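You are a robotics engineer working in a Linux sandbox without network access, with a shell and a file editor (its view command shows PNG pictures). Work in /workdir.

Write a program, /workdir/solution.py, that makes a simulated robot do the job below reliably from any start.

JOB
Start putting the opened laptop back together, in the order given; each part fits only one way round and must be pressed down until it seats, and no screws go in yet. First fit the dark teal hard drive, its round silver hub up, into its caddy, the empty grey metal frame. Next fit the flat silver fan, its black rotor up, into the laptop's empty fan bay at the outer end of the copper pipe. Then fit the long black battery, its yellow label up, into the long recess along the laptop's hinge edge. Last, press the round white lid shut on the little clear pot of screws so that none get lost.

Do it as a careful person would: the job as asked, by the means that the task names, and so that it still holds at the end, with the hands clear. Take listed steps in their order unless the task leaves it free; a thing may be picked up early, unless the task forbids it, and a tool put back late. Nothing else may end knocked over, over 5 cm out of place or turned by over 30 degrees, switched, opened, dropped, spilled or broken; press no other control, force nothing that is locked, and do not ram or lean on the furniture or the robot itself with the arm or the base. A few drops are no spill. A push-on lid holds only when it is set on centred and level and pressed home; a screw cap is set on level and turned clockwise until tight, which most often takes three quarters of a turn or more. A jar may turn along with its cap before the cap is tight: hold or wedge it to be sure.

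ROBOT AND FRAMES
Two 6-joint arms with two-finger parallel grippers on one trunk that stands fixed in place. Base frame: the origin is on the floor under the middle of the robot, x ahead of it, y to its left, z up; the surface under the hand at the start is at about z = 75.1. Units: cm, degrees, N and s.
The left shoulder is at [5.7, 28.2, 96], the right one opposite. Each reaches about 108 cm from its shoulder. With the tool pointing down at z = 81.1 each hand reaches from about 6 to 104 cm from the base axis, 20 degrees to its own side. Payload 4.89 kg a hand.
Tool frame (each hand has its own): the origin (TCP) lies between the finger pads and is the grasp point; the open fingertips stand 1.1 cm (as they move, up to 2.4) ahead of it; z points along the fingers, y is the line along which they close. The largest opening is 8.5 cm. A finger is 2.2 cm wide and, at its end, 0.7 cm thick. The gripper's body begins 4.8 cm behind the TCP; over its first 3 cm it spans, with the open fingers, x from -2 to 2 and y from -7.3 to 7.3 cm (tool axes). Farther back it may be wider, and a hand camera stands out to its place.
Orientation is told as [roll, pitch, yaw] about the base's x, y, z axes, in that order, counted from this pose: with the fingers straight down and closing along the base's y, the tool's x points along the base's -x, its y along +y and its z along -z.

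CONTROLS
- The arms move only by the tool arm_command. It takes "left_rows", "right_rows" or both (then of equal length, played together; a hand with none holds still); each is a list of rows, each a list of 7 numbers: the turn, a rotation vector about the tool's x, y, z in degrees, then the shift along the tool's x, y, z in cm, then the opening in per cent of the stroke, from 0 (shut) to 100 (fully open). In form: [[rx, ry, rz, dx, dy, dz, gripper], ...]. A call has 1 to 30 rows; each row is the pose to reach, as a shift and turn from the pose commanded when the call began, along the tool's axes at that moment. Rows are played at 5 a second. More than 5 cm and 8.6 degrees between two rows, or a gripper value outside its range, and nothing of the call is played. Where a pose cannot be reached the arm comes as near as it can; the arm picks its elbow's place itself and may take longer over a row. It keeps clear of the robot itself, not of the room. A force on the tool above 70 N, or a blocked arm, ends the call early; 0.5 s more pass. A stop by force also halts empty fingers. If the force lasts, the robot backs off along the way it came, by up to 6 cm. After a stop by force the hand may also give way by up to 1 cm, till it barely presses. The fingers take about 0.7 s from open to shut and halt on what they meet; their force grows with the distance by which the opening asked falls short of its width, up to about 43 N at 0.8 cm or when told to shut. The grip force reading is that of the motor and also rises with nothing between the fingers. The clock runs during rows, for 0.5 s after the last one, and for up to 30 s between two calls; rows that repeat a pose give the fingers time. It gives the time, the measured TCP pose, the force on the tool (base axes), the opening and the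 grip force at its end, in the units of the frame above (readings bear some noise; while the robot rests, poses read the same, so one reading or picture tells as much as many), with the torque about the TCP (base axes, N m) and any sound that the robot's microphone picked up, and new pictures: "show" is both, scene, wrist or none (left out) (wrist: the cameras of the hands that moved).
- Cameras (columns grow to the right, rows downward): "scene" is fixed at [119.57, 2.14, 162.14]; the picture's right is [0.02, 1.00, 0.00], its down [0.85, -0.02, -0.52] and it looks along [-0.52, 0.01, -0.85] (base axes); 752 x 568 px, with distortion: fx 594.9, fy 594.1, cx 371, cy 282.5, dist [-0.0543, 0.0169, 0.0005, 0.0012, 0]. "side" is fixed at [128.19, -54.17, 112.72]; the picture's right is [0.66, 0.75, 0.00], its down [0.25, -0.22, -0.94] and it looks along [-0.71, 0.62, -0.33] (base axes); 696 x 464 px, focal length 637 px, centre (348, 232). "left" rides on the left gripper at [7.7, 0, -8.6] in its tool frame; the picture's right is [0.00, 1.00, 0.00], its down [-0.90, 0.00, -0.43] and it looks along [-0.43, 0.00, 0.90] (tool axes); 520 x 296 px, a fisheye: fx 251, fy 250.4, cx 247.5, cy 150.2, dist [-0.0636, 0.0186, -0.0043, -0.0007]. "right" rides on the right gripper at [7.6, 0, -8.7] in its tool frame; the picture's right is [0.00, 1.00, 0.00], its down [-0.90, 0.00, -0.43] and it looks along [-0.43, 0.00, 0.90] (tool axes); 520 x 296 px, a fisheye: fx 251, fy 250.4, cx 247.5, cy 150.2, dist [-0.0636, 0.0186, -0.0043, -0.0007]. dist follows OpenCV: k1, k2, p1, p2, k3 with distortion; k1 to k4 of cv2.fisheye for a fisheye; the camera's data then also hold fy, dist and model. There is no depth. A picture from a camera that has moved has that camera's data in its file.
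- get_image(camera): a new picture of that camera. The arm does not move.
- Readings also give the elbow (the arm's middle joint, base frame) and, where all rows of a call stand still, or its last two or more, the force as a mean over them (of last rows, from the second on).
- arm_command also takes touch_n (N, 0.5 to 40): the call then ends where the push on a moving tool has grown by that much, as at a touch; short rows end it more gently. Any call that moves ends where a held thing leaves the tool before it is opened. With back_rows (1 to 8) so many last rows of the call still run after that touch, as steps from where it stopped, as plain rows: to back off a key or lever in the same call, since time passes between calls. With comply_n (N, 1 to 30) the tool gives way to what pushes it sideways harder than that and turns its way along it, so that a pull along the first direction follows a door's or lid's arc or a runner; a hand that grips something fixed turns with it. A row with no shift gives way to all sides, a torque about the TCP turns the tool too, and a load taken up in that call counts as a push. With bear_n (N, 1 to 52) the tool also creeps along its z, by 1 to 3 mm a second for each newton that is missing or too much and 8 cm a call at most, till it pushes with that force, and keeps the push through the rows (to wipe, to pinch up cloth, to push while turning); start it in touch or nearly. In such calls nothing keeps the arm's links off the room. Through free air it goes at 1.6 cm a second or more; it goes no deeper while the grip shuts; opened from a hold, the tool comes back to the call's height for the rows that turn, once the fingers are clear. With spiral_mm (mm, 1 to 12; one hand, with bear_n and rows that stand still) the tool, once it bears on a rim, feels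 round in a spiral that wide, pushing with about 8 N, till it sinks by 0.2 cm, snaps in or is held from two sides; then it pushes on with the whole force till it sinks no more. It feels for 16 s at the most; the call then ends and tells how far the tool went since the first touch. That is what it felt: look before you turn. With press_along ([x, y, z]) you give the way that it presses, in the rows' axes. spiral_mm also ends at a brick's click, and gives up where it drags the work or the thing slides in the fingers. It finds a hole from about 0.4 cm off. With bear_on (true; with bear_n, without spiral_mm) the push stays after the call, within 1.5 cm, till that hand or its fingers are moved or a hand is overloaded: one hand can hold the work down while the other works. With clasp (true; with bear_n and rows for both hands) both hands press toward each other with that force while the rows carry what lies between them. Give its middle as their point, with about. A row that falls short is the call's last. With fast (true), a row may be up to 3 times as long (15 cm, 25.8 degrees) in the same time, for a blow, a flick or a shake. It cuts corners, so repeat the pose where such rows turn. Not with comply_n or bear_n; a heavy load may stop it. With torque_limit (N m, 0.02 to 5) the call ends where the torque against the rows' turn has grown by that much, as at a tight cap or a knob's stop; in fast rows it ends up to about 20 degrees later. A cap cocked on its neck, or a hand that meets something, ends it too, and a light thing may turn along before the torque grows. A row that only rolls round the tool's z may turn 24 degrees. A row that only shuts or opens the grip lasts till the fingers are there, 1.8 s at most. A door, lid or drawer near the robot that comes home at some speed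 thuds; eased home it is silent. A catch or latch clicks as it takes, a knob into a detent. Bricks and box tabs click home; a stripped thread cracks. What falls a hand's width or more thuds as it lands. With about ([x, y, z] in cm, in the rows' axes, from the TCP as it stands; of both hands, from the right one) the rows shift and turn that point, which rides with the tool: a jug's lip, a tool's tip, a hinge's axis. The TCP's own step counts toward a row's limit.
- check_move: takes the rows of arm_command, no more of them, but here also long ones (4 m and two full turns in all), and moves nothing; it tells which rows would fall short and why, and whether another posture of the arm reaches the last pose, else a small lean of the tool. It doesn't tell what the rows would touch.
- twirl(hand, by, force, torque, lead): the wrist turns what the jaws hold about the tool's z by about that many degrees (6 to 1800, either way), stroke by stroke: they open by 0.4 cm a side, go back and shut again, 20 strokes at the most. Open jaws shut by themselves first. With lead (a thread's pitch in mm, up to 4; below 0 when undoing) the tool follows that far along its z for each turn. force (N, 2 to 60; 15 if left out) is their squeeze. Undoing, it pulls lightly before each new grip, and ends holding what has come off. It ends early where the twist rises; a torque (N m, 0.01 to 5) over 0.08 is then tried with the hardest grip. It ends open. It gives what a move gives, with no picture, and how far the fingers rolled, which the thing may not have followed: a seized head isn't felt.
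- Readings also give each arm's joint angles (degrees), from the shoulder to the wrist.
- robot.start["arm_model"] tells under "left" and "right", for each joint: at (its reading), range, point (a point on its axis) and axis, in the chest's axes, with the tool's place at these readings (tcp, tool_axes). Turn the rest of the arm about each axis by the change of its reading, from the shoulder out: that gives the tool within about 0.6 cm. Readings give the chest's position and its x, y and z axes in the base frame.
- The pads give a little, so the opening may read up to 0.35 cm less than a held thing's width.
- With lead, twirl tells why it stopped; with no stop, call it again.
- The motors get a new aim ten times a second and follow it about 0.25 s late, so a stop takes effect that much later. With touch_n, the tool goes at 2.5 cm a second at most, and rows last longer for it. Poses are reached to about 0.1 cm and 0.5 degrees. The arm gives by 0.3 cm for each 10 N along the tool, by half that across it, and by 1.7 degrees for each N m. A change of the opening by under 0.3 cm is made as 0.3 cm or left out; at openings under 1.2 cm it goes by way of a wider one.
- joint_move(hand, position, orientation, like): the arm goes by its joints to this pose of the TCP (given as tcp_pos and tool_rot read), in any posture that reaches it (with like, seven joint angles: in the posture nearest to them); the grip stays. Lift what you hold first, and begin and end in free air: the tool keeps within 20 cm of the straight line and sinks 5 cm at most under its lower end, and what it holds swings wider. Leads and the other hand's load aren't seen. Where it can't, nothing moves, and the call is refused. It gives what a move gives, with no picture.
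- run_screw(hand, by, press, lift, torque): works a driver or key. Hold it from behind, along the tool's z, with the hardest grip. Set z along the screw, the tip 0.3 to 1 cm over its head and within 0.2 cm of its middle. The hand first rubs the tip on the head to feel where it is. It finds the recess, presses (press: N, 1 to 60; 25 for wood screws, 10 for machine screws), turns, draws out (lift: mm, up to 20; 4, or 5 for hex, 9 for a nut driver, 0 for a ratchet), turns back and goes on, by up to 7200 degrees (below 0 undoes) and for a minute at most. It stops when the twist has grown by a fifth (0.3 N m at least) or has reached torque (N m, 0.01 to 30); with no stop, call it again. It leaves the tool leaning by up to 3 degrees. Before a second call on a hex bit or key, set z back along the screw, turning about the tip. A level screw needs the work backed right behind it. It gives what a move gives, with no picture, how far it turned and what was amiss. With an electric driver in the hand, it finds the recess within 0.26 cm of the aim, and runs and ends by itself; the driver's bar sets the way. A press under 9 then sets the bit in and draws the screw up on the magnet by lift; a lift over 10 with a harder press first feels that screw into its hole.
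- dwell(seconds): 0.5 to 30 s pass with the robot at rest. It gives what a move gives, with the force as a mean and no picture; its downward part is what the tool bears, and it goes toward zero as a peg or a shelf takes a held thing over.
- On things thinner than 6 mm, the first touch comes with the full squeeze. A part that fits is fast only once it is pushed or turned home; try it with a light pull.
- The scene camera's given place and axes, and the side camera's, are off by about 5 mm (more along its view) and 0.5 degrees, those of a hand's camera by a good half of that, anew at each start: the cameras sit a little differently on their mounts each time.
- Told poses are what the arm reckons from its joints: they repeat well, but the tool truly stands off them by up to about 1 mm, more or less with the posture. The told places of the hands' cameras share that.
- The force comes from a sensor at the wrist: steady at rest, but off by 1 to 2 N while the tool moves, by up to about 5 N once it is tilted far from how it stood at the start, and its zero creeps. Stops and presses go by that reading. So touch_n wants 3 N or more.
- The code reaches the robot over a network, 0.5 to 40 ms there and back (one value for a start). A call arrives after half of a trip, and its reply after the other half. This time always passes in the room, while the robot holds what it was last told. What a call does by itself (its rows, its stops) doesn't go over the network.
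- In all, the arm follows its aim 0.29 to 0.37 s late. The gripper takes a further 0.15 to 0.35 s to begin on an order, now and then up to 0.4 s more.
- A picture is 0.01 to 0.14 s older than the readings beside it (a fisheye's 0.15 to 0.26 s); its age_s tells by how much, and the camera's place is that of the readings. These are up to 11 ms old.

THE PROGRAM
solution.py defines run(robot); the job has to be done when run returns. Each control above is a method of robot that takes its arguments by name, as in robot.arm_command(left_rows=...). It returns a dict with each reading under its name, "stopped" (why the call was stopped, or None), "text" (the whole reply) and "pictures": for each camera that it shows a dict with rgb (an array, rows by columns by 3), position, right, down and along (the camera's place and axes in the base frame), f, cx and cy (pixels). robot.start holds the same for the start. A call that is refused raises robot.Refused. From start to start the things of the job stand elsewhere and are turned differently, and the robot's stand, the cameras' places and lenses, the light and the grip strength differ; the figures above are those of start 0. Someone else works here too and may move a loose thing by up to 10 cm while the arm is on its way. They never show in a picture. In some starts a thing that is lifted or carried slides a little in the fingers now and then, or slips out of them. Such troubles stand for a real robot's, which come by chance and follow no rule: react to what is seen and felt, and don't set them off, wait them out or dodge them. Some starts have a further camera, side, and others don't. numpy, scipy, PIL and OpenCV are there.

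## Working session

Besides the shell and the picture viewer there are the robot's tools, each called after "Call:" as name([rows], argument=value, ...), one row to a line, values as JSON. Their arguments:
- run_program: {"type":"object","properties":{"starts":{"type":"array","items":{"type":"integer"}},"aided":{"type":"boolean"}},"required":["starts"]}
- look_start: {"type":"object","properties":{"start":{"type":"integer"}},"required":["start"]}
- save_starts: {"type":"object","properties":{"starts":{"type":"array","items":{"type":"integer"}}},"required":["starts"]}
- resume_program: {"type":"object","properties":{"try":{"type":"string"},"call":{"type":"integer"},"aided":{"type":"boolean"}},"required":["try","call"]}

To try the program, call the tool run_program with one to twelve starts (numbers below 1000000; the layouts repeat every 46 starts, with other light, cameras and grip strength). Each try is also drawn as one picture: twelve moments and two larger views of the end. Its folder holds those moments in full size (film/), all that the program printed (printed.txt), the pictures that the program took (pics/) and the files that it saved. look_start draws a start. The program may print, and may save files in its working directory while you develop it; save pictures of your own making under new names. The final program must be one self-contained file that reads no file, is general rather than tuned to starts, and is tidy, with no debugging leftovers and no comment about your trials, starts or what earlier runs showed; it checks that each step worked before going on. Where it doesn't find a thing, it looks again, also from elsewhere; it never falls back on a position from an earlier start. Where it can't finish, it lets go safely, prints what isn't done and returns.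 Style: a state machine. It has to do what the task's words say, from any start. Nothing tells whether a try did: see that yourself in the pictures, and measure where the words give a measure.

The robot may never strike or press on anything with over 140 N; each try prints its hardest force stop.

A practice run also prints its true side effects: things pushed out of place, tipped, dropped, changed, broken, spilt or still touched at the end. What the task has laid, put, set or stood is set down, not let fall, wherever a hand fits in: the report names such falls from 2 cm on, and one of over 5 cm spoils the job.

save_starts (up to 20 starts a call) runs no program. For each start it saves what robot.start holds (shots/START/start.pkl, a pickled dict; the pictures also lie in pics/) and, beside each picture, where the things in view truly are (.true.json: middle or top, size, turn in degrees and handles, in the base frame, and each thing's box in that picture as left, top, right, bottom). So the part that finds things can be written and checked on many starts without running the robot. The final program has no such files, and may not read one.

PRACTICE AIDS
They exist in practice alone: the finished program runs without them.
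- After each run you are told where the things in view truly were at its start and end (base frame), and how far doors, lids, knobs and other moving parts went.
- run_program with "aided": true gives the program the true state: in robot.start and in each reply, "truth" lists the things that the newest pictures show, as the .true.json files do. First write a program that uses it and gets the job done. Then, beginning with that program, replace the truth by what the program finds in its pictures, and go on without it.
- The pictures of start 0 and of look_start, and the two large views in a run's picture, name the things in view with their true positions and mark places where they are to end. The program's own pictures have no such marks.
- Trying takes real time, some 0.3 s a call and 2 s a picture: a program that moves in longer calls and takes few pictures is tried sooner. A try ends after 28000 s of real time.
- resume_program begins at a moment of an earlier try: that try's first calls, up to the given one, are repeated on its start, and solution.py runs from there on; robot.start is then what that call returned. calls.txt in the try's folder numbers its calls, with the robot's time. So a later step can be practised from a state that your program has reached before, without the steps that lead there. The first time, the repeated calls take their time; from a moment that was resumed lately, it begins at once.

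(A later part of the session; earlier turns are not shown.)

```bash
cd /workdir && cat src/a_head.py src/b_draw.py src/c_models.py
```

```text
"""Put the hard drive, the fan and the battery back in place and shut the pot of screws.

Every thing is known by a small drawing of its top side. A drawing is searched for in a
picture, then fitted to the picture's edges, which gives the thing's pose. A state machine
takes each part through the same states: find, pick, carry, set down, inspect and press.
Units are cm, degrees and N; poses are in the robot's base frame.
"""
import re
from collections import Counter
from dataclasses import dataclass
from functools import cached_property
from itertools import product

import cv2
import numpy as np
from scipy.ndimage import gaussian_filter1d
from scipy.spatial.transform import Rotation

UP = np.array([0.0, 0.0, 1.0])
FLIP = np.diag([-1.0, 1.0, -1.0])
TABLE_Z = 75.1
TABLE_AREA = ((30.0, 112.0), (-45.0, 45.0))


# ------------------------------------------------------------------ geometry

def wrap(angle):
    return (angle + 180.0) % 360.0 - 180.0


def turn(vector):
    return Rotation.from_rotvec(vector, degrees=True).as_matrix()


def along(angle):
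    return np.array([np.cos(np.radians(angle)), np.sin(np.radians(angle)), 0.0])


class Pose:
    """A place p and the axes R (as columns) of a frame."""

    def __init__(self, p, R):
        self.p, self.R = np.array(p, float), np.array(R, float)

    @staticmethod
    def flat(x, y, z=0.0, yaw=0.0):
        return Pose([x, y, z], turn(UP * yaw))

    def __matmul__(self, other):
        return Pose(self.p + self.R @ other.p, self.R @ other.R)

    def __call__(self, points):
        return np.asarray(points, float) @ self.R.T + self.p

    def inverse(self):
        return Pose(-self.R.T @ self.p, self.R.T)

    def moved(self, shift):
        return Pose(self.p + shift, self.R)

    def raised(self, height):
        return self.moved(UP * height)

    def at_height(self, z):
        return self.raised(z - self.p[2])

    def nudged(self, step):
        """The pose shifted by step[:3] and turned by step[3:], both along its own axes."""
        return self @ Pose(step[:3], turn(step[3:]))

    @property
    def yaw(self):
        return float(np.degrees(np.arctan2(self.R[1, 0] - self.R[0, 1], self.R[0, 0] + self.R[1, 1])))

    @property
    def tilt(self):
        return float(np.degrees(np.arccos(min(1.0, abs(self.R[2, 2])))))

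    def levelled(self):
        return Pose.flat(*self.p, self.yaw)


def slant(angle):
    return float(np.sin(np.radians(abs(angle))))


def apart(a, b):
    """The level distance between two poses."""
    return float(np.linalg.norm((a.p - b.p)[:2]))


# ------------------------------------------------------------------ drawings of the things

CLOTH, BLACK, DARK, GREY = (95, 60, 44), (28, 28, 26), (52, 52, 48), (95, 95, 92)
STEEL, PALE, WHITE = (140, 138, 132), (170, 172, 168), (205, 203, 198)
TEAL, BLUE, SKY, GREEN = (32, 72, 70), (58, 80, 105), (65, 115, 165), (48, 96, 52)
GOLD, YELLOW, COPPER = (150, 122, 60), (212, 188, 55), (172, 105, 65)


def box(x0, x1, y0, y1):
    return [(x0, y0), (x1, y0), (x1, y1), (x0, y1)]


def disc(x, y, radius):
    return [(x + radius * np.cos(a), y + radius * np.sin(a)) for a in np.radians(np.arange(0, 360, 7.5))]


class Drawing:
    """A thing's top side as patches (colour, height, outline), painted in their order.

    The edges of patches with a height are used for fitting; those with None only give the look.
    """
    GRAIN = 0.02

    def __init__(self, name, top, patches, pitch=0.2, round_=False):
        self.name, self.top, self.round = name, top, round_
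        corners = np.concatenate([outline for _, _, outline in patches])
        self.low, self.high = corners.min(0), corners.max(0)
        self.hull = cv2.convexHull(corners.astype(np.float32))[:, 0]
        self.origin = self.low - 1.5
        width, height = np.ceil((self.high + 1.5 - self.origin) / self.GRAIN).astype(int)
        self.paint = np.full((height, width, 3), CLOTH, np.uint8)
        self.cover = np.zeros((height, width), np.uint8)
        for colour, _, outline in patches:
            outline = [np.round(self.pixels(outline) * 16).astype(np.int32)]
            cv2.fillPoly(self.paint, outline, colour, shift=4)
            cv2.fillPoly(self.cover, outline, 255, shift=4)
        samples = np.concatenate([self.trace(z, outline, pitch) for _, z, outline in patches if z is not None])
        sides = [self.colours(samples[:, :2] + d * samples[:, 3:5]) for d in (-0.04, 0.04)]
        samples = samples[np.abs(sides[0] - sides[1]).max(1) > 15]
        self.points, self.normals = samples[:, :3], samples[:, 3:]

    @staticmethod
    def trace(z, outline, pitch):
        """Points along an outline, away from its corners, with their normals."""
        loop = np.array(list(outline) + [outline[0]], float)
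        run = np.r_[0, np.cumsum(np.linalg.norm(np.diff(loop, axis=0), axis=1))]
        count = max(8, int(run[-1] / pitch))
        spots = (np.arange(count) + 0.5) * run[-1] / count
        before, at, after = (np.c_[np.interp(s, run, loop[:, 0]), np.interp(s, run, loop[:, 1])]
                             for s in ((spots + d) % run[-1] for d in (-0.07, 0, 0.07)))
        chord = after - before
        length = np.linalg.norm(chord, axis=1)
        rows = np.c_[at, np.full(count, z), chord[:, 1] / length, -chord[:, 0] / length, np.zeros(count)]
        return rows[length > 0.131]

    @cached_property
    def rim(self):
        """Points on the table all round the thing."""
        return self.trace(0.0, self.hull, 0.8)[:, :3]

    def pixels(self, points):
        return (np.asarray(points) - self.origin) / self.GRAIN

    def colours(self, points):
        return sample(self.paint, self.pixels(points))

    def template(self, yaw, grain):
        """The colours and the weights of the drawing turned by yaw, centred on its origin."""
        frame = Pose.flat(0, 0, 0, yaw)
        half = np.ceil((np.abs(self.hull @ frame.R[:2, :2].T).max(0) + 0.6) / grain).astype(int)
        fine = [(np.arange((2 * h + 1) * 3) - 3 * h - 1) * grain / 3 for h in half]
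        spots = self.pixels(np.dstack(np.meshgrid(*fine)) @ frame.R[:2, :2])
        colour, cover = (cv2.resize(sample(layer, spots), tuple(2 * half + 1), interpolation=cv2.INTER_AREA)
                         for layer in (self.paint, self.cover))
        weight = cv2.dilate(cover, cv2.getStructuringElement(cv2.MORPH_ELLIPSE, (2 * int(0.55 / grain) + 1,) * 2))
        return cv2.GaussianBlur(colour, (0, 0), 0.7), (weight > 20).astype(np.float32)


def sample(image, pixels):
    """The image's values at the given (column, row) places, of any shape."""
    pixels = np.asarray(pixels, np.float32)
    grid = pixels.reshape(len(pixels), -1, 2)
    values = cv2.remap(image, grid, None, cv2.INTER_LINEAR, borderMode=cv2.BORDER_REPLICATE)
    return values.reshape(pixels.shape[:-1] + image.shape[2:]).astype(np.float32)


# Each drawing has its origin on the thing's underside; the laptop's is on the table under it.
DRIVE = Drawing("hard drive", 0.7, [
    (DARK, None, box(-5, 5, -3.5, 3.5)),
    (GOLD, None, box(-5, -4.55, -2.05, 2.25)),
    (TEAL, None, [(-4.52, -3.3), (1.24, -3.31), (2.19, -2.4), (2.2, 2.82), (1.59, 3.31), (-4.52, 3.3)]),
    (PALE, 0.67, disc(-0.4, 0, 1.12)), (GOLD, None, disc(-0.4, 0, 0.97)), (PALE, None, disc(-0.4, 0, 0.45)),
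    *[(STEEL, 0.7, disc(x, y, 0.31)) for x in (-3.6, 4.06) for y in (-3.085, 3.085)],
    (PALE, 0.69, box(-2.54, -1.97, -2.33, -1.28)), (PALE, 0.6, box(2.8, 3.61, 1.17, 2.02)),
    *[(PALE, 0.6, disc(x, y, 0.19)) for x, y in ((2.61, 0.49), (4.21, 0.99), (3.61, -2.01))]])

CADDY = Drawing("caddy", 0.5, [
    (DARK, None, box(-5, 4.8, -3.55, 3.55)),
    (CLOTH, 0.06, box(-4.2, 3.61, -2.78, 2.8)),
    (GREY, None, box(4.1, 4.8, -3.55, 3.55)),
    (STEEL, 0.47, box(4.75, 4.86, -3.5, 3.5)),
    (STEEL, 0.52, box(4.8, 5.8, 2.49, 3.16)), (STEEL, 0.52, box(4.8, 5.8, -3.14, -2.45)),
    (STEEL, 0.49, disc(5.85, 2.82, 0.33)), (STEEL, 0.49, disc(5.85, -2.82, 0.33)),
    (STEEL, 0.86, box(-6.05, 4.9, 3.56, 3.66)), (STEEL, 0.86, box(-6.05, 4.9, -3.63, -3.53)),
    (STEEL, 0.87, disc(-6.02, 3.32, 0.31)), (STEEL, 0.87, disc(-6.02, -3.25, 0.31)),
    *[(DARK, None, disc(x, y, 0.12)) for x, y in ((5.85, 2.82), (5.85, -2.82), (-6.02, 3.32), (-6.02, -3.25))]],
    pitch=0.25)

FAN = Drawing("fan", 0.7, [
    (PALE, 0.71, [(-3.47, -3.1), (0.44, -3.0), (1.61, -2.72), (2.32, -2.26), (2.86, -1.63), (3.17, -0.84),
                  (3.35, 0.23), (3.19, 1.29), (2.79, 2.36), (2.16, 3.19), (1.32, 3.8), (0.61, 4.04),
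                  (-0.71, 4.21), (-3.49, 4.06)]),
    (WHITE, None, box(-3.6, -2.65, -0.4, 3.2)),
    (BLACK, 0.68, disc(-0.02, -0.02, 1.99)), (DARK, None, disc(0, 0, 1.15))])

BATTERY = Drawing("battery", 1.0, [
    (DARK, None, [(-14.35, -1.15), (-5.2, -1.15), (-5.2, -1.7), (14.35, -1.55), (14.35, 1.7), (-14.35, 1.7)]),
    (YELLOW, 0.98, box(-5.14, 4.84, -1.63, -0.43)), (WHITE, 0.98, box(4.84, 9.59, -1.63, -0.43))])

POT = Drawing("pot", 1.65, [(STEEL, 1.65, disc(0, 0, 1.66)), (CLOTH, 1.65, disc(0, 0, 1.56))], pitch=0.15, round_=True)

LID = Drawing("lid", 0.7, [(WHITE, 0.68, disc(0, 0, 1.86))], pitch=0.15, round_=True)

LAPTOP = Drawing("laptop", 1.4, [
    (DARK, None, box(-17.45, 17.45, -12.3, 12.2)),
    (PALE, None, box(-16.7, 17, -3.8, 8.65)), (PALE, None, box(-15, -3.6, -11.6, -3.7)),
    (BLUE, None, box(-3, 17.3, -12, 1)),
    (DARK, 1.04, box(-12.57, -5.64, -10.52, -4.99)), (DARK, 1.03, box(-14.34, -13.33, -10.91, -7.74)),
    (DARK, None, box(-2, 0.4, 6.1, 8.3)), (DARK, None, box(2.7, 6.6, 6.15, 8.3)), (DARK, None, box(6, 8.2, 1.2, 3)),
    (DARK, 1.1, box(9.8, 13.65, 8.59, 9.6)),
    (WHITE, 1.55, box(-1.54, 0.41, 6.86, 7.73)),
    (GREEN, None, box(3.65, 5.85, 1, 3.9)), (WHITE, 1.66, box(3.65, 5.85, 1.6, 3.25)),
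    (STEEL, 1.43, [(14.01, 9.25), (17.1, 9.36), (17.06, 11.39), (15.42, 11.38), (15.3, 10.52), (14.06, 10.41)]),
    (DARK, 1.46, disc(14.52, 9.92, 0.19)), (DARK, 1.46, disc(16.18, 9.93, 0.19)),
    (GREY, 1.47, [(-17.52, 9.83), (-14.38, 9.76), (-14.45, 10.36), (-15.83, 10.41), (-15.88, 11.28), (-17.52, 11.22)]),
    (STEEL, None, box(15.9, 16.9, 1.2, 8.3)),
    (COPPER, None, [(5.75, -3.25), (11.14, -3.19), (12.77, -2.8), (14.14, -2.13), (15.18, -1.11), (15.73, 0.03),
                    (15.95, 1.24), (15.9, 4.78), (14.95, 4.78), (14.95, 0.6), (14.2, -0.9), (13.28, -1.63),
                    (11.98, -2.17), (10.56, -2.37), (5.73, -2.59)]),
    (DARK, 2.03, box(14.88, 15.91, 1.42, 1.99)), (WHITE, 2.05, box(14.95, 15.9, 4.76, 8.43)),
    (YELLOW, 1.85, box(16.06, 17.41, 0.36, 1.06)),
    *[(WHITE, 1.7, disc(x, y, 0.29)) for x, y in ((10.54, -0.22), (11.24, -0.23), (11.93, -0.49), (11.84, -1.25))],
    (WHITE, 1.56, box(9.62, 10.2, 0, 1.03)),
    (GREEN, None, box(4.3, 11.2, -7.65, -5)), (WHITE, 1.66, box(5.19, 10.52, -6.86, -5.75)),
    (WHITE, 1.56, box(13.77, 15.38, -5.1, -4.37)), (WHITE, 1.73, box(15.86, 17.37, -4.67, -3.07)),
    (WHITE, 1.74, box(15.38, 17.41, -8.56, -7.35)), (WHITE, None, box(1.89, 3.15, -11.35, -10)),
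    *[(DARK, 1.05, disc(x, y, 0.14)) for x, y in ((-11.07, 7.93), (-7.4, 7.93), (-7.42, 4.93), (-10.32, 2.93),
                                                 (-6.3, 2.97), (-11.02, 0.97), (-6.98, 1.0), (-15.37, 3.0))],
    (GREY, 1.02, box(-5.37, -3.8, 5.65, 6.29)), (GREY, 1.02, box(-5.37, -3.81, -0.06, 0.59))], pitch=0.25)
```

```bash
cd /workdir && cat src/d_see.py
```

```text
# ------------------------------------------------------------------ seeing

LYING = (5.0, 5.0, 0.0, 0.0, 0.0, 30.0)      # how far a pose may differ from the guess: shifts, turns
LOOSE = (2.0, 2.0, 0.4, 5.0, 5.0, 20.0)
HELD = (2.0, 2.0, 0.02, 0.0, 0.0, 20.0)
SLID = (2.0, 2.0, 0.3, 0.0, 8.0, 20.0)
KNOWN = (0.1, 0.1, 0.0, 0.0, 0.0, 0.1)
MOUNT_PLAY = (0.4, 0.4, 0.4, 0.4, 0.4, 0.4)
GOOD_FIT = 0.4


class View:
    """A picture with its camera. A hand camera's view also knows the hand, which hides things."""

    def __init__(self, picture, mount=None, tool=None, opening=None):
        self.data, self.tool, self.opening = picture, tool, opening
        self.rgb = np.asarray(picture["rgb"], np.float32)
        axes = np.array([picture[name] for name in ("right", "down", "along")], float).T
        self.told = Pose(picture["position"], Rotation.from_matrix(axes).as_matrix())
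        self.camera = self.told if mount is None else self.told.nudged(mount)
        self.screens = []

    def project(self, points, camera=None):
        x, y, z = np.moveaxis((camera or self.camera).inverse()(points), -1, 0)
        k = self.data.get("dist")
        if self.data.get("model") == "fisheye":
            radius = np.hypot(x, y) + 1e-9
            angle = np.minimum(np.arctan2(radius, z), 1.35)
            scale = angle * np.polyval([k[3], k[2], k[1], k[0], 1], angle ** 2) / radius
            x, y = x * scale, y * scale
        else:
            x, y = np.clip(x / np.maximum(z, 1e-3), -1.5, 1.5), np.clip(y / np.maximum(z, 1e-3), -1.5, 1.5)
            if k is not None:
                r2 = x * x + y * y
                gain = np.polyval([k[4], k[1], k[0], 1], r2)
                x, y = (x * gain + 2 * k[2] * x * y + k[3] * (r2 + 2 * x * x),
                        y * gain + 2 * k[3] * x * y + k[2] * (r2 + 2 * y * y))
        return np.stack([self.data["f"] * x + self.data["cx"],
                         self.data.get("fy", self.data["f"]) * y + self.data["cy"]], -1)

    def shows(self, points):
        """Which points lie in the picture and are hidden neither by the hand nor by a screen."""
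        pixels = self.project(points)
        shown = ((pixels > 3) & (pixels < np.array(self.rgb.shape[1::-1]) - 4)).all(-1)
        if self.tool is not None:
            shown &= np.linalg.norm(pixels - [self.data["cx"], self.data["cy"]], axis=-1) < 215
            eye, ends = (self.tool.inverse()(p) for p in (self.camera.p, points))
            for x in (1.3, 0.0, -1.3):
                share = (eye[0] - x) / np.maximum(eye[0] - ends[..., 0], 1e-3)
                _, y, z = np.moveaxis(eye + (ends - eye) * share[..., None], -1, 0)
                behind = tip_reach(self.opening) + 0.25 - z
                beside = np.abs(y) - self.opening / 2
                finger = (beside > -0.2 - 1.2 * np.maximum(behind - 3.5, 0)) & (beside < 1.2 + 0.9 * behind)
                shown &= ~((share < 1.03) & (behind > 0) & (finger | (z < -3.6)))
        for drawing, pose in self.screens:
            eye, ends = (pose.inverse()(p) for p in (self.camera.p, points))
            for z in (0.0, drawing.top):
                share = (eye[2] - z) / np.maximum(eye[2] - ends[..., 2], 1e-3)
                spot = (eye + (ends - eye) * share[..., None])[..., :2]
                inside = (np.linalg.norm(spot, axis=-1) < drawing.high[0] + 0.1 if drawing.round else
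                          ((spot > drawing.low - 0.05) & (spot < drawing.high + 0.05)).all(-1))
                shown &= ~(inside & (share < 1.0))
        return shown

    @cached_property
    def cloth(self):
        """1 where the picture shows the tablecloth, which is reddish and has little blue."""
        red, green, blue = np.moveaxis(np.log(cv2.GaussianBlur(self.rgb, (0, 0), 2.0) + 4.0), -1, 0)
        redness = red - green
        brown = redness > np.percentile(redness, 75)
        return ((redness > 0.2 * np.median(redness[brown])) & (blue < np.median(blue[brown]) + 0.75)).astype(np.float32)

    def from_above(self, area, z, grain):
        """The picture laid flat on a plane, rows along y; its known part; the first cell's place."""
        xs, ys = (np.arange(low, high, grain) for low, high in area)
        points = np.dstack(np.meshgrid(xs, ys) + (np.full((len(ys), len(xs)), z),))
        blur = 0.4 * grain * self.data["f"] / (1.2 * (self.camera.p[2] - z))
        return (sample(cv2.GaussianBlur(self.rgb, (0, 0), blur), self.project(points)),
                self.shows(points), points[0, 0])


def tones(rgb):
    """Brightness and two colour differences, in which light and colour cast are mere offsets."""
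    r, g, b = np.moveaxis(np.log(rgb + 12.0), -1, 0)
    return np.dstack([(r + g + b) / 3, 2.5 * (r - g), 1.5 * (g - b)]).astype(np.float32)


def likeness_of_pattern(drawing, rgb, known, grain):
    """For each cell of a flat picture: how well the drawing matches there, and at which yaw."""
    image = tones(rgb)
    image = (image - np.median(image[known], 0)) * known[..., None]
    energy = (image ** 2).sum(2)
    best, best_yaw = np.zeros(known.shape, np.float32), np.zeros(known.shape)

    def summed(layer, kernel):
        return cv2.filter2D(layer, -1, kernel, borderType=cv2.BORDER_CONSTANT)

    for yaw in np.arange(-180, 180, 5 if drawing is BATTERY else 7.5):
        colours, weight = drawing.template(yaw, grain)
        weight /= weight.sum()
        pattern = tones(colours)
        pattern -= np.tensordot(weight, pattern, 2)
        spread = np.sum(weight[..., None] * pattern ** 2)
        match = sum(summed(image[..., c], weight * pattern[..., c]) for c in range(3))
        variance = summed(energy, weight) - (summed(image, weight) ** 2).sum(2)
        likeness = match / np.sqrt(spread * (np.maximum(variance, 0) + 0.1 * spread))
        best_yaw[likeness > best] = yaw
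        best = np.maximum(best, likeness)
    return best, best_yaw


def likeness_of_circle(drawing, rgb, known, grain):
    """The same for the lid, a pale disc, and for the pot, of which only the pale rim shows."""
    blue = np.log(rgb[..., 2] + 12.0)
    blue[~known] = np.median(blue[known])
    size, votes = blue.shape[::-1], np.zeros(blue.shape, np.float32)

    def at(radius, angle):
        shift = np.c_[np.eye(2), -along(angle)[:2] * radius / grain]
        return cv2.warpAffine(blue, shift, size, borderMode=cv2.BORDER_REPLICATE)

    angles = np.arange(0, 360, 15)
    for angle in angles:
        if drawing is POT:
            contrast = (at(1.61, angle) - np.maximum(at(1.3, angle), at(1.92, angle))) / 0.2
        else:
            inner = at(1.6, angle)
            contrast = (inner - at(2.1, angle) - 2 * np.abs(inner - at(0.7, angle))) / 0.4
        votes += np.clip(contrast, -0.3, 1)
    return votes / len(angles), np.zeros(blue.shape)


def search(drawing, view, area, z, count=3):
    """The likeliest poses of a thing that lies at height z, with their likeness."""
    size = np.max(drawing.high - drawing.low)
    grain = 0.1 if drawing.round else float(np.clip(size / 40, 0.2, 0.35 if drawing is BATTERY else 0.6))
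    area = [(low - size / 2, high + size / 2) for low, high in area]
    rgb, known, corner = view.from_above(area, z + drawing.top, grain)
    if known.sum() < 50:
        return []
    best, yaws = (likeness_of_circle if drawing.round else likeness_of_pattern)(drawing, rgb, known, grain)
    found = []
    for _ in range(count):
        _, likeness, _, (column, row) = cv2.minMaxLoc(best)
        if likeness < 0.3:
            break
        found.append((likeness, Pose.flat(corner[0] + column * grain, corner[1] + row * grain, z, yaws[row, column])))
        cv2.circle(best, (column, row), int(max(2.0, size / 4) / grain), 0, -1)
    return found


def match_edges(drawing, pose, view, reach):
    """For each edge point in view: where the picture shows it, within reach pixels across the edge.

    Gives the points, their places and normals in the picture, and how alike they look.
    """
    shown = view.shows(pose(drawing.points))
    if drawing is LID:      # on the camera's side its wall may look just like its top
        shown &= np.sum((pose.inverse()(view.camera.p) - drawing.points) * drawing.normals, 1) < 0.5
    points, normals = drawing.points[shown], drawing.normals[shown]
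    if len(points) == 0:
        return points, np.zeros((0, 2)), np.zeros((0, 2)), np.zeros(0)
    at = view.project(pose(points))
    across, tangent = ((view.project(pose(points + 0.01 * d)) - at) / 0.01 for d in (normals, np.cross(UP, normals)))
    tangent /= np.linalg.norm(tangent, axis=1, keepdims=True) + 1e-9
    normal = tangent[:, ::-1] * [1, -1]
    scale = np.sum(across * normal, 1)
    normal *= np.sign(scale)[:, None]
    steps = np.arange(-24, 25) / 6 / np.maximum(np.abs(scale), 1.0)[:, None]
    expected = drawing.colours(points[:, None, :2] + steps[..., None] * normals[:, None, :2])
    expected = gaussian_filter1d(expected, 5.0, axis=1, order=1, mode="nearest")[:, 9:40:3] * 6
    offsets = np.arange(-2 * reach - 8, 2 * reach + 9) / 2
    line = at[:, None] + offsets[:, None] * normal[:, None]
    seen = sum(sample(view.rgb, line + side * tangent[:, None]) for side in (-1, 0, 1)) / 3
    seen = gaussian_filter1d(seen, 0.8, axis=1, order=1, mode="nearest")[:, 2:-2] * 2
    windows = np.lib.stride_tricks.sliding_window_view(seen, expected.shape[1], axis=1)
    wanted = np.sum(expected ** 2, (1, 2))[:, None] + 1e-6
    overlap = np.einsum("nsck,nkc->ns", windows, expected)
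    likeness = overlap / np.sqrt(wanted * (np.sum(windows ** 2, (2, 3)) + 0.02 * wanted + 6))
    merit = np.maximum(likeness, 0) ** 2 * np.minimum(overlap / wanted, 0.6) * (1 - 0.3 * np.linspace(-1, 1, likeness.shape[1]) ** 2)
    peak = (overlap[:, 1:-1] >= overlap[:, :-2]) & (overlap[:, 1:-1] >= overlap[:, 2:])
    rows, k = np.arange(len(at)), np.argmax(merit[:, 1:-1] * peak, 1) + 1
    before, top, after = (overlap[rows, k + d] for d in (-1, 0, 1))
    shift = (k + np.clip(0.5 * (after - before) / np.maximum(2 * top - before - after, 1e-6), -1, 1) - 2 * reach - 1) / 2
    return points, at + shift[:, None] * normal, normal, likeness[rows, k] * peak[rows, k - 1]


@dataclass
class Sighting:
    pose: Pose
    fit: float                  # the share of the edges in view that lie where the drawing has them
    shown: float                # the share of the drawing's edges that were in view
    mount: np.ndarray = None


def fit_drawing(drawing, guess, views, play=LYING, reaches=(12, 6, 3, 2), mount=None):
    """Fit a pose to the edges in the views; with a mount given, fit the camera's mount as well."""
    play = np.r_[play, MOUNT_PLAY if mount is not None else np.zeros(6)]
    play[3:6] *= not drawing.round
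    free = np.flatnonzero(play)
    state = np.r_[np.zeros(6), np.zeros(6) if mount is None else mount]

    def misfit(state):
        pose = guess.nudged(state[:6])
        return np.concatenate([
            np.sum((view.project(pose(points), None if mount is None else view.told.nudged(state[6:])) - at) * normal, 1)
            for view, (points, at, normal, _) in zip(views, matches)])

    for reach in reaches:
        if mount is not None:
            for view in views:
                view.camera = view.told.nudged(state[6:])
        matches = [match_edges(drawing, guess.nudged(state[:6]), view, reach) for view in views]
        likeness = np.concatenate([match[3] for match in matches])
        if len(likeness) < 12:
            return Sighting(guess, 0.0, 0.0, mount)
        errors = misfit(state)
        slopes = np.array([misfit(state + 0.01 * np.eye(12)[k]) - errors for k in free]).T / 0.01
        step = np.zeros(len(free))
        for width in np.geomspace(reach / 2, max(reach / 8, 0.4), 8):
            weights = np.clip((likeness - 0.4) / 0.5, 0, 1) ** 2 / (1 + ((errors + slopes @ step) / width) ** 2) ** 2
            step = -np.linalg.solve((slopes.T * weights) @ slopes + np.diag(play[free] ** -2.0),
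                                    (slopes.T * weights) @ errors + state[free] / play[free] ** 2)
        state[free] += step
    agreeing = (np.abs(misfit(state)) < 0.8) & (likeness > 0.6)
    return Sighting(guess.nudged(state[:6]), float(agreeing.mean()), len(agreeing) / len(drawing.points), state[6:])


def recognise(drawing, view, guess, loose):
    """The best sighting of a thing near a guess, or None. A loose thing may lie on top of another."""
    area = [(centre - 11.0, centre + 11.0) for centre in guess.p[:2]]
    guesses = [guess] + [pose for height in ((0.0, 1.5) if loose else (0.0,))
                         for _, pose in search(drawing, view, area, TABLE_Z + height, 2)]
    sightings = []
    for pose in guesses:
        if loose:
            sighting = fit_drawing(drawing, pose, [view], LOOSE, (12, 8, 5, 3, 2))
            pose = sighting.pose
        if not loose or (pose.p[2] < TABLE_Z + 0.4 and pose.tilt < 3.0):
            sighting = fit_drawing(drawing, pose.levelled().at_height(TABLE_Z), [view])
        sightings.append(sighting)
    best = max(sightings, key=lambda sighting: sighting.fit * min(sighting.shown, 0.5))
    return best if best.fit > GOOD_FIT and best.shown > 0.2 else None


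class Floorplan:
    """How far each place on the table is from the things that lie there, but for one of them."""
    GRAIN = 0.25

    def __init__(self, views, poses, but):
        xs, ys = (np.arange(low, high, self.GRAIN) for low, high in TABLE_AREA)
        points = np.dstack(np.meshgrid(xs, ys) + (np.full((len(ys), len(xs)), TABLE_Z),))
        self.corner = points[0, 0, :2]
        taken = np.zeros(points.shape[:2], np.uint8)
        for view in views:
            taken |= view.shows(points) & (sample(view.cloth, view.project(points)) < 0.5)
        own = [self.cells(poses[but](but.rim)).round().astype(np.int32)]
        cv2.fillPoly(taken, own, 0)
        cv2.polylines(taken, own, True, 0, 6)
        taken = cv2.morphologyEx(taken, cv2.MORPH_OPEN, np.ones((3, 3), np.uint8))
        for drawing, pose in poses.items():
            if drawing is not but:
                cv2.fillPoly(taken, [self.cells(pose(drawing.rim)).round().astype(np.int32)], 1)
        self.room = (cv2.distanceTransform(1 - taken, cv2.DIST_L2, 5)
                     - cv2.distanceTransform(taken, cv2.DIST_L2, 5)) * self.GRAIN

    def cells(self, points):
        return (points[:, :2] - self.corner) / self.GRAIN

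    def clearance(self, points):
        return float(sample(self.room, self.cells(points)).min())


def tip_reach(opening):
    """How far the fingertips stand ahead of the TCP: they swing forward as the hand shuts."""
    return float(np.interp(opening, [0, 1.7, 3.0, 3.7, 4.7, 5.9, 7.0, 7.8, 8.5],
                           [2.36, 2.41, 2.32, 2.24, 2.10, 1.89, 1.61, 1.33, 1.07]))
```

```bash
cd /workdir && cat src/e_arm.py
```

```text
# ------------------------------------------------------------------ the hands

STROKE = 8.5
CAMERA_PLACE = np.array([-7.65, 0.0, 8.65])
TRAVEL_Z = TABLE_Z + 7.0
TOUCH = 3.5


def hand_pose(place, yaw, lean=0.0):
    """A hand that looks along yaw; with a lean above zero its fingers point that way too."""
    return Pose(place, turn(UP * yaw) @ turn([0.0, -lean, 0.0]))


def tips_at(spot, yaw, lean, opening):
    """The hand's pose with its fingertips either side of a spot, their lowest edge at its height."""
    pose = hand_pose(spot, yaw, lean)
    return pose.raised(1.1 * slant(lean)).moved(pose.R[:, 2] * tip_reach(opening))


class Hand:
    """An arm with its gripper and camera.

    Its poses are those of the tool frame stood upright: z runs up the fingers to the wrist,
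    y is the line along which they close, and the camera looks along x.
    """

    def __init__(self, robot, side):
        self.robot, self.side = robot, side
        self.sign = 1 if side == "left" else -1
        self.base = np.array([6.0, 42.0 * self.sign, 96.0])
        self.mount, self.snapped = None, False
        self.read(robot.start)
        self.aim, self.order = self.pose, self.opening

    def read(self, reply):
        angles = Rotation.from_euler("xyz", reply[self.side + "_tool_rot"], degrees=True)
        self.pose = Pose(reply[self.side + "_tcp_pos"], angles.as_matrix())
        self.force = np.array(reply[self.side + "_wrist_force"], float)
        self.opening = reply[self.side + "_grip_width"]
        self.listen(reply)

    def listen(self, reply):
        """A part snaps as it seats, and pops as it comes out again."""
        for line in re.findall(r"^heard.*", reply.get("text", ""), re.MULTILINE):
            for sound in re.findall(r"snap|click|pop", line):
                self.snapped = sound != "pop"

    @property
    def tip_z(self):
        """The height of the fingertips' lowest edge."""
        return self.pose([0, 0, -tip_reach(self.opening)])[2] - 1.1 * abs(self.pose.R[2, 0])

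    def posture(self, pose):
        """The arm's heading, how far it has to stretch and the angle of its last joint."""
        wrist = pose.p + 24.2 * pose.R[:, 2] - self.base
        offset = np.arcsin(min(1.0, 13.4 / np.hypot(*wrist[:2])))
        heading = np.degrees(np.arctan2(wrist[1], wrist[0]) + self.sign * offset)
        across = along(heading + 90)
        link = np.cross(across, pose.R[:, 2])
        link /= np.linalg.norm(link)
        joint = wrist - 10.0 * link
        roll = np.degrees(np.arctan2(np.cross(link, pose.R[:, 0]) @ pose.R[:, 2], link @ pose.R[:, 0]))
        return heading, float(np.linalg.norm(joint - across * (joint @ across))), float(roll)

    def spare(self, pose):
        """How much reach is left at a pose; below zero the arm cannot get there."""
        _, stretch, roll = self.posture(pose)
        return min(stretch - 20.0, 80.6 - stretch, (171.0 - abs(roll)) / 4)

    def viewpoint(self, spot, height=16.0, swing=0.0):
        """The most upright pose in reach from which the camera looks at a spot on the table, or None."""
        yaw = self.posture(hand_pose(spot, 0.0))[0] + swing
        for lean in (0.0, 10.0, 20.0, 30.0):
            eye = np.r_[spot[:2], TABLE_Z + height] - along(yaw) * height * np.tan(np.radians(lean + 16))
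            pose = hand_pose(eye, yaw, lean) @ Pose.flat(*-CAMERA_PLACE)
            if self.spare(pose) > 1.0:
                return pose
        return None

    def path(self, goal, step):
        """Poses from the present aim to the goal; the wrist turns the way that its range allows."""
        ends = []
        for pose in (self.aim, goal):
            heading = self.posture(pose)[0]
            lean = Rotation.from_matrix(pose.R @ turn(UP * -pose.yaw)).as_rotvec(degrees=True)
            ends.append(np.r_[pose.p, heading + wrap(pose.yaw - heading), lean])
        change = ends[1] - ends[0]
        count = int(np.ceil(max(1, np.linalg.norm(change[:3]) / step, np.linalg.norm(change[3:]) / min(8, 3 * step))))
        ways = (ends[0] + change * k / count for k in range(1, count + 1))
        return [Pose(way[:3], turn(way[4:]) @ turn(UP * way[3])) for way in ways]

    def play(self, poses, **options):
        """Go through the poses; gives why the arm stopped early, or None."""
        for first in range(0, len(poses), 20):
            batch = poses[first:first + 20]
            steps = [self.aim.inverse() @ pose for pose in batch]
            rows = [np.r_[FLIP @ Rotation.from_matrix(step.R).as_rotvec(degrees=True), FLIP @ step.p,
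                          np.clip(100 * self.order / STROKE, 0, 100)].tolist() for step in steps]
            reply = self.robot.arm_command(**{self.side + "_rows": rows}, **options)
            self.read(reply)
            self.aim = batch[-1]
            if reply["stopped"] or (apart(self.pose, self.aim) > 1.5 and self.force[2] < 10.0):
                self.aim = self.pose
                return reply["stopped"] or "out of reach"
        return None

    def move(self, goal, step=4.0, rest=0, **options):
        poses = self.path(goal, step)
        return self.play(poses + poses[-1:] * rest, **options)

    def fly(self, goal):
        """Take the empty hand up, across and down to a pose, and let it come to rest."""
        z = max(TRAVEL_Z, self.aim.p[2], goal.p[2])
        for pose in (self.aim.at_height(z), goal.at_height(z)):
            if np.linalg.norm(pose.p - self.aim.p) > 0.3 or abs(wrap(pose.yaw - self.aim.yaw)) > 1.0:
                self.move(pose)
        self.move(goal, step=2.0, rest=3)

    def steer(self, goal, step=1.0, **options):
        """A short move through free air that allows for how far the arm stands off its aim."""
        return self.move(goal @ self.pose.inverse() @ self.aim, step, **options)

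    def settle(self, goal):
        for _ in range(3):
            self.steer(goal, rest=2)
            miss = goal.inverse() @ self.pose
            if np.linalg.norm(miss.p) < 0.05 and abs(miss.yaw) < 0.2:
                break

    def feel_down(self, goal, stage=3.0):
        """Sink straight to a pose, in stages of that depth; tells whether something was touched."""
        depth = self.pose.p[2] - goal.p[2]
        heights = np.linspace(depth, 0.0, max(1, int(np.ceil(depth / stage))) + 1)[1:]
        return any(self.steer(goal.raised(height), 0.12, touch_n=TOUCH) for height in heights)

    def push(self, force):
        """Bear down on what is touched until it snaps or the force is reached, then ease off."""
        unloaded, top = self.force[2], self.pose.p[2]
        while self.force[2] - unloaded < force and top - self.aim.p[2] < 3.0:
            home = self.snapped
            if self.move(self.aim.raised(-0.2), step=0.1) or home:
                break
        self.move(self.aim.at_height(self.pose.p[2]), step=0.3, rest=1)

    def rise(self, height):
        self.move(self.aim.raised(height), step=1.0)

    def open_to(self, width):
        self.order = float(np.clip(width, 0.0, STROKE))
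        self.play([self.aim] * 6)

    def park(self):
        self.order = STROKE
        self.fly(hand_pose([42.0, 50.0 * self.sign, 100.0], 0.0))

    def look(self):
        reply = self.robot.get_image(camera=self.side)
        self.listen(reply)
        return View(reply["pictures"][self.side], self.mount, self.pose @ Pose([0, 0, 0], FLIP), self.opening)

    def look_from(self, pose):
        self.order = STROKE
        self.fly(pose)
        return self.look()
```

```bash
cd /workdir && sed -n 1,330p src/f_job.py
```

```text
# ------------------------------------------------------------------ the steps

@dataclass
class Step:
    words: str
    part: Drawing
    holder: Drawing
    seat: Pose              # the seated part, in the holder's frame
    entry: tuple            # the shift from the seat at which the part goes in most freely
    nudge: tuple            # the size of a correction along and across the fingers
    landing: float          # the height over the table that the fingertips pass when the part has entered
    carry: float            # the height of its underside over the table on the way
    spot: tuple             # where the fingertips take it
    width: float
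    release: float          # the opening that lets it go inside the holder
    span: float             # the opening at which both fingertips stand on its top
    slack: float            # how far off its seat it can still be pressed home


STEPS = (
    Step("fit the hard drive into its caddy", DRIVE, CADDY, Pose.flat(-0.55, 0.01, 0.06),
         entry=(0.12, 0.0), nudge=(0.1, 0.07), landing=0.9, carry=2.2,
         spot=(0.0, 0.0, 0.26), width=7.0, release=7.7, span=3.5, slack=1.0),
    Step("fit the fan into its bay", FAN, LAPTOP, Pose.flat(11.24, 5.78, 1.05, 180.0),
         entry=(-0.02, 0.07), nudge=(0.12, 0.1), landing=1.5, carry=2.9,
         spot=(-0.8, 0.55, 0.12), width=7.24, release=7.8, span=4.4, slack=0.5),
    Step("fit the battery into its recess", BATTERY, LAPTOP, Pose.flat(-0.63, 10.65, 1.12),
         entry=(0.05, -0.03), nudge=(0.15, 0.1), landing=1.6, carry=2.9,
         spot=(0.0, 0.0, 0.15), width=3.28, release=4.1, span=0.5, slack=0.6),
    Step("press the lid shut on the pot of screws", LID, POT, Pose.flat(0.0, 0.0, 1.4),
         entry=(0.0, 0.0), nudge=(0.15, 0.1), landing=1.95, carry=2.8,
         spot=(0.0, 0.0, 0.1), width=3.7, release=5.0, span=1.2, slack=0.35))

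# Where a part that has met an edge is lowered next: nudges along and across the fingers, and a turn.
NUDGES = ((0, 0, 0), (0, 1, 0), (0, -1, 0), (1, 0, 0.4), (-1, 0, -0.4), (0, 2, 0), (0, -2, 0), (2, 0, 0), (-2, 0, 0))


@dataclass
class Grip:
    """A way to take a step's part: a hand, its yaw on the part and its lean."""
    step: Step
    hand: Hand
    yaw: float
    lean: float

    @cached_property
    def grasp(self):
        """The hand's pose in the part's frame."""
        return tips_at(self.step.spot, self.yaw, self.lean, self.step.width)

    def spare(self, part):
        return self.hand.spare((part @ self.grasp).raised(2.0))

    def room(self, part, floorplan):
        """How much bare table there is round the open fingers."""
        fingers = [(x, side * (self.step.width / 2 + y), 0) for x in (-1.1, 0, 1.1) for side in (-1, 1) for y in (0.8, 1.4)]
        return floorplan.clearance((part @ Pose.flat(*self.step.spot, self.yaw))(fingers))


class Stuck(Exception):
    """The step cannot be finished."""


class Slipped(Exception):
    """The part has left the fingers."""


# ------------------------------------------------------------------ the state machine

class Job:
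    """Each state is a method that gives the next state."""
    LIMITS = {"find": 24, "slide": 6, "pick": 12, "carry": 16, "lower": 30}

    def __init__(self, robot):
        self.robot = robot
        self.hands = [Hand(robot, side) for side in ("left", "right")]
        self.hand = self.hands[0]
        self.todo = list(STEPS)
        self.poses, self.views = {}, {}
        self.tries, self.failures = Counter(), Counter()
        self.grip = self.held = self.home = self.aside = self.sliding = None

    @property
    def step(self):
        return self.todo[0]

    def run(self):
        state = self.survey
        try:
            while state is not None:
                self.tries[state.__name__] += 1
                if self.tries[state.__name__] > self.LIMITS.get(state.__name__, np.inf):
                    raise Stuck(f"too many tries to {state.__name__} the {self.step.part.name}")
                try:
                    state = state()
                except Slipped:
                    state = self.let_go
        except (Stuck, self.robot.Refused) as trouble:
            print("Stopped:", trouble)
            if self.held is not None:
                self.hand.feel_down(self.hand.pose.raised(TABLE_Z - 0.3 - self.poses[self.step.part].p[2]))
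                self.let_go()
        self.hand.park()
        for step in self.todo:
            print("Not done:", step.words)

    # -------------------------------------------------------------- states

    def survey(self):
        view = next(self.overviews())
        for drawing in (LAPTOP, DRIVE, CADDY, FAN, BATTERY, LID, POT):
            for _, pose in search(drawing, view, TABLE_AREA, TABLE_Z, 1):
                self.poses[drawing] = pose
        self.locate(LAPTOP)
        return self.find

    def find(self):
        """Look closely at the part and at its holder."""
        step = self.step
        self.views = {}
        self.locate(step.part)
        part, view = self.poses[step.part], self.views[step.part]
        view.screens = [(step.part, part)]
        under = (part @ step.seat.inverse()).levelled().at_height(TABLE_Z)
        if self.hand.snapped and abs(part.p[2] - TABLE_Z - step.seat.p[2]) < 0.5 and (
                step.holder is POT or apart(under, self.poses[step.holder]) > 1.0):
            self.poses[step.holder] = under
        covered = step.holder in self.poses and apart(part, self.seated()) < 2.0
        if not (covered and (step.holder is POT or self.confirm_holder(view, LYING))):
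            self.locate(step.holder)
        return self.judge

    def judge(self):
        """Tell from where the part lies whether it is seated, wants pressing or has to be picked up."""
        step = self.step
        miss = self.seated().inverse() @ self.poses[step.part]
        off = np.linalg.norm(miss.p[:2]) + np.radians(abs(miss.yaw)) * step.part.high[0]
        if self.hand.snapped and off < 0.6 and abs(miss.p[2]) < 0.45:
            return self.finish_step
        self.hand.snapped = False
        presses = 6 if step.part is DRIVE else 2
        if off < step.slack and abs(miss.p[2]) < 1.0 and self.tries["press"] < presses:
            return self.press
        return self.plan

    def plan(self):
        """Choose a grip that serves from the table to the seat, or the move that leads to one."""
        step, part, seated = self.step, self.poses[self.step.part], self.seated()
        floorplan = Floorplan(self.views.values(), self.poses, step.part)
        grips = self.grips()
        fitting = [grip for grip in grips if grip.spare(seated) > 0]
        taking = [grip for grip in grips if grip.spare(part) > 0]
        roomy = [grip for grip in taking if part.p[2] > TABLE_Z or grip.room(part, floorplan) > 0]
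        if not fitting or not taking or (not roomy and self.tries["slide"] < 2):
            self.sliding = step.part if fitting else step.holder
            return self.slide

        def cost(grip):
            crowding = sum(max(0.0, 1.0 - grip.room(pose, floorplan)) for pose in (part, seated)) * step.part.round
            strain = sum(max(0.0, 2.0 - grip.spare(pose)) for pose in (part, seated) if grip.spare(pose) > 0)
            return (abs(grip.lean) / 5 + strain + 3 * crowding + (grip.hand is not self.hand)
                    + abs(grip.hand.posture(part @ grip.grasp)[2]) / 200 + 2 * self.failures[grip.hand.side, grip.yaw])

        taking = sorted(roomy or taking, key=cost)
        direct = [grip for grip in taking if grip.spare(seated) > 0]
        self.grip, self.aside = (direct[0], None) if direct else self.relay(taking, fitting)
        return self.pick

    def slide(self):
        """Draw a thing over the cloth with the fingertips, into reach or clear of its neighbours."""
        drawing, pose = self.sliding, self.poses[self.sliding]
        shift = self.shortest_slide(drawing)
        if drawing is CADDY:        # the fingers stand inside the frame and push on a rail
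            spot, opening, yaws, travel = pose.p, 4.0, (90, -90), shift * (1 + 2.4 / np.linalg.norm(shift))
        else:
            spot, opening, yaws, travel = pose([0, 0, drawing.top]), self.step.span, (0, 90, 180, -90), shift
            if drawing is BATTERY:
                opening, yaws = 8.0, (90, -90)
        hand, start = self.fingertip_pose(spot, opening, [pose.yaw + yaw for yaw in yaws], travel)
        self.use(hand)
        hand.order = opening
        hand.fly(start.raised(1.5))
        if self.confirm(drawing, hand.look(), LYING) and hand.feel_down(start.raised(-0.5)):
            hand.move(hand.aim.raised(0.25 if drawing is CADDY else -0.25), step=0.1)
            hand.move(hand.aim.moved(travel), step=0.3, rest=1, touch_n=15)
            self.poses[drawing] = pose.moved(shift)
        hand.rise(2.5)
        return self.find

    def pick(self):
        step, grip, hand = self.step, self.grip, self.grip.hand
        self.use(hand)
        hand.order, hand.snapped = min(step.width + 1.1, STROKE - 0.35), False
        hand.fly((self.poses[step.part] @ grip.grasp).raised(2.0))
        if not self.confirm(step.part, hand.look(), LYING):
            return self.find

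        # The open fingers feel for the ground beside the part; they reach lower as they shut.
        part = self.poses[step.part]
        grasp = part @ grip.grasp
        hand.steer(grasp.raised(0.8))
        touched = hand.feel_down(grasp.raised(tip_reach(hand.opening) - tip_reach(step.width) - 0.5))
        ground = hand.tip_z - part([*step.spot[:2], 0])[2] if touched else 0.0
        if ground < 0.45:
            hand.settle(grasp.raised(min(ground, max(0.15, ground - step.spot[2]))))
            if not self.confirm(step.part, hand.look(), LYING) or apart(self.poses[step.part] @ grip.grasp, grasp) > 0.4:
                hand.rise(2.0)
                return self.find
            hand.open_to(step.width - 1.0)
        if abs(hand.opening - step.width) > 0.3:
            self.failures[hand.side, grip.yaw] += 1
            return self.let_go

        if part.p[2] == TABLE_Z:
            self.home = part
        self.held = hand.pose.inverse() @ self.poses[step.part].raised(np.clip(ground, -0.15, 0.15))
        self.look_at_held()
        unloaded = hand.force[2]
        hand.move(hand.aim.raised(0.3), step=0.1, rest=2)
        if unloaded - hand.force[2] > 5.5 and apart(self.poses[step.part], self.seated()) < 0.4:
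            hand.move(hand.aim.raised(-0.3), step=0.1, rest=1)
            hand.snapped = True
            return self.let_go
        self.haul(self.poses[step.part].at_height(max(TABLE_Z + step.carry, part.p[2] + 1.0)), step=1.0)
        self.tries["press"] = 0
        return self.carry if self.aside is None else self.put_aside

    def carry(self):
        """Bring the part a little past its holder, which then shows behind it, and measure both."""
        self.look_at_held()
        hover = self.entry().at_height(TABLE_Z + self.step.carry)
        ahead = along((hover @ self.held.inverse()).yaw)
        peeks = [hover.moved(ahead * distance) for distance in (5.0, 3.5, 2.0, 1.0, 0.0)]
        peeks = [peek for peek in peeks if self.hand.spare(peek @ self.held.inverse()) > -0.4]
        if peeks:
            self.haul(peeks[0])
            if self.confirm_holder(self.look_at_held(), KNOWN):
                return self.lower
        return self.put_aside

    def lower(self):
        step, hand = self.step, self.hand
        self.haul(self.entry().at_height(TABLE_Z + step.carry))
        if not self.confirm_holder(self.look_at_held(), KNOWN, needed=False):
            return self.carry
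        misses = self.failures["lower"]
        x, y, yaw = NUDGES[misses % len(NUDGES)]
        goal = self.entry() @ self.held.inverse()
        goal = Pose(goal.p + turn(UP * goal.yaw) @ [x * step.nudge[0], y * step.nudge[1], 0], turn(UP * yaw) @ goal.R)
        hand.settle(goal.at_height(hand.pose.p[2] - 0.3))
        touched = hand.feel_down(goal.raised(-0.35), stage=0.35)
        self.check_hold()
        entered = touched and hand.tip_z - TABLE_Z < step.landing + 0.015 * misses
        if entered and step.part is not DRIVE:      # the fingers land on the caddy's rails before the drive is down
            hand.push(45.0)
        if hand.snapped or (entered and step.part is DRIVE):
            return self.let_go
        self.failures["lower"] += 1
        self.haul((hand.pose @ self.held).at_height(TABLE_Z + step.carry), step=0.5)
        return self.lower if touched and self.failures["lower"] % len(NUDGES) else self.put_aside

    def put_aside(self):
        """Set the part down at the chosen place, or else where it came from."""
        place = self.aside or self.home
        if place is None:
            raise Stuck(f"there is no place to set the {self.step.part.name} down")
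        self.haul(place.raised(self.step.carry))
        if self.hand.feel_down((place @ self.held.inverse()).raised(-0.6)):
            self.hand.push(4.0)
        return self.let_go

    def let_go(self):
        if self.held is not None:
            self.poses[self.step.part] = self.hand.pose @ self.held
        self.held = None
        self.hand.open_to(self.step.release)
        self.hand.rise(2.5)
        return self.find

    def press(self):
        """Set the fingertips on the part, rub it toward its seat and press it home."""
        step, part, seated = self.step, self.poses[self.step.part], self.seated()
        travel = (seated.p - part.p) * [1, 1, 0] * (apart(part, seated) > 0.12 and step.part is not LID)
        hand, start = self.fingertip_pose(part([0, 0, step.part.top]), step.span,
                                          [part.yaw + yaw for yaw in (0, 90, 180, -90)], travel)
        self.use(hand)
        hand.order = step.span
        hand.fly(start.raised(1.5))
        if self.confirm(step.part, hand.look(), LYING) and hand.feel_down(start.raised(-0.6)):
            if travel.any() and not hand.snapped:
                hand.move(hand.aim.raised(-0.2), step=0.1)
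                hand.move(hand.aim.moved(1.3 * travel), step=0.1, rest=1)
            hand.push(48.0)
        hand.rise(2.5)
        return self.find

    def finish_step(self):
        print("Done:", self.todo.pop(0).words)
        self.tries.clear()
        self.failures.clear()
        self.home, self.hand.snapped = None, False
        return self.find if self.todo else None

    # -------------------------------------------------------------- finding things

    def overviews(self):
        """Wide pictures of the table: from the scene camera with the arms out of its way, then from a hand."""
        for hand in self.hands:
            if hand is self.hand or hand.mount is None:
                hand.park()
        yield View(self.robot.get_image(camera="scene")["pictures"]["scene"])
        for spot in ((78, 16), (52, 14), (56, -14), (80, -14)):
            pose = self.hand.viewpoint(np.r_[spot, TABLE_Z], 30.0)
            if pose is not None:
                yield self.hand.look_from(pose)

    def guesses(self, drawing):
        if drawing in self.poses:
            yield self.poses[drawing]
        for _ in range(2):
            for view in self.overviews():
                found = search(drawing, view, TABLE_AREA, TABLE_Z)
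                yield from (pose for likeness, pose in found if likeness > 0.75 * found[0][0])

    def locate(self, drawing):
        examine = self.examine_laptop if drawing is LAPTOP else self.examine
        if not any(examine(drawing, guess) for guess in self.guesses(drawing)):
            raise Stuck(f"the {drawing.name} is nowhere to be seen")
```

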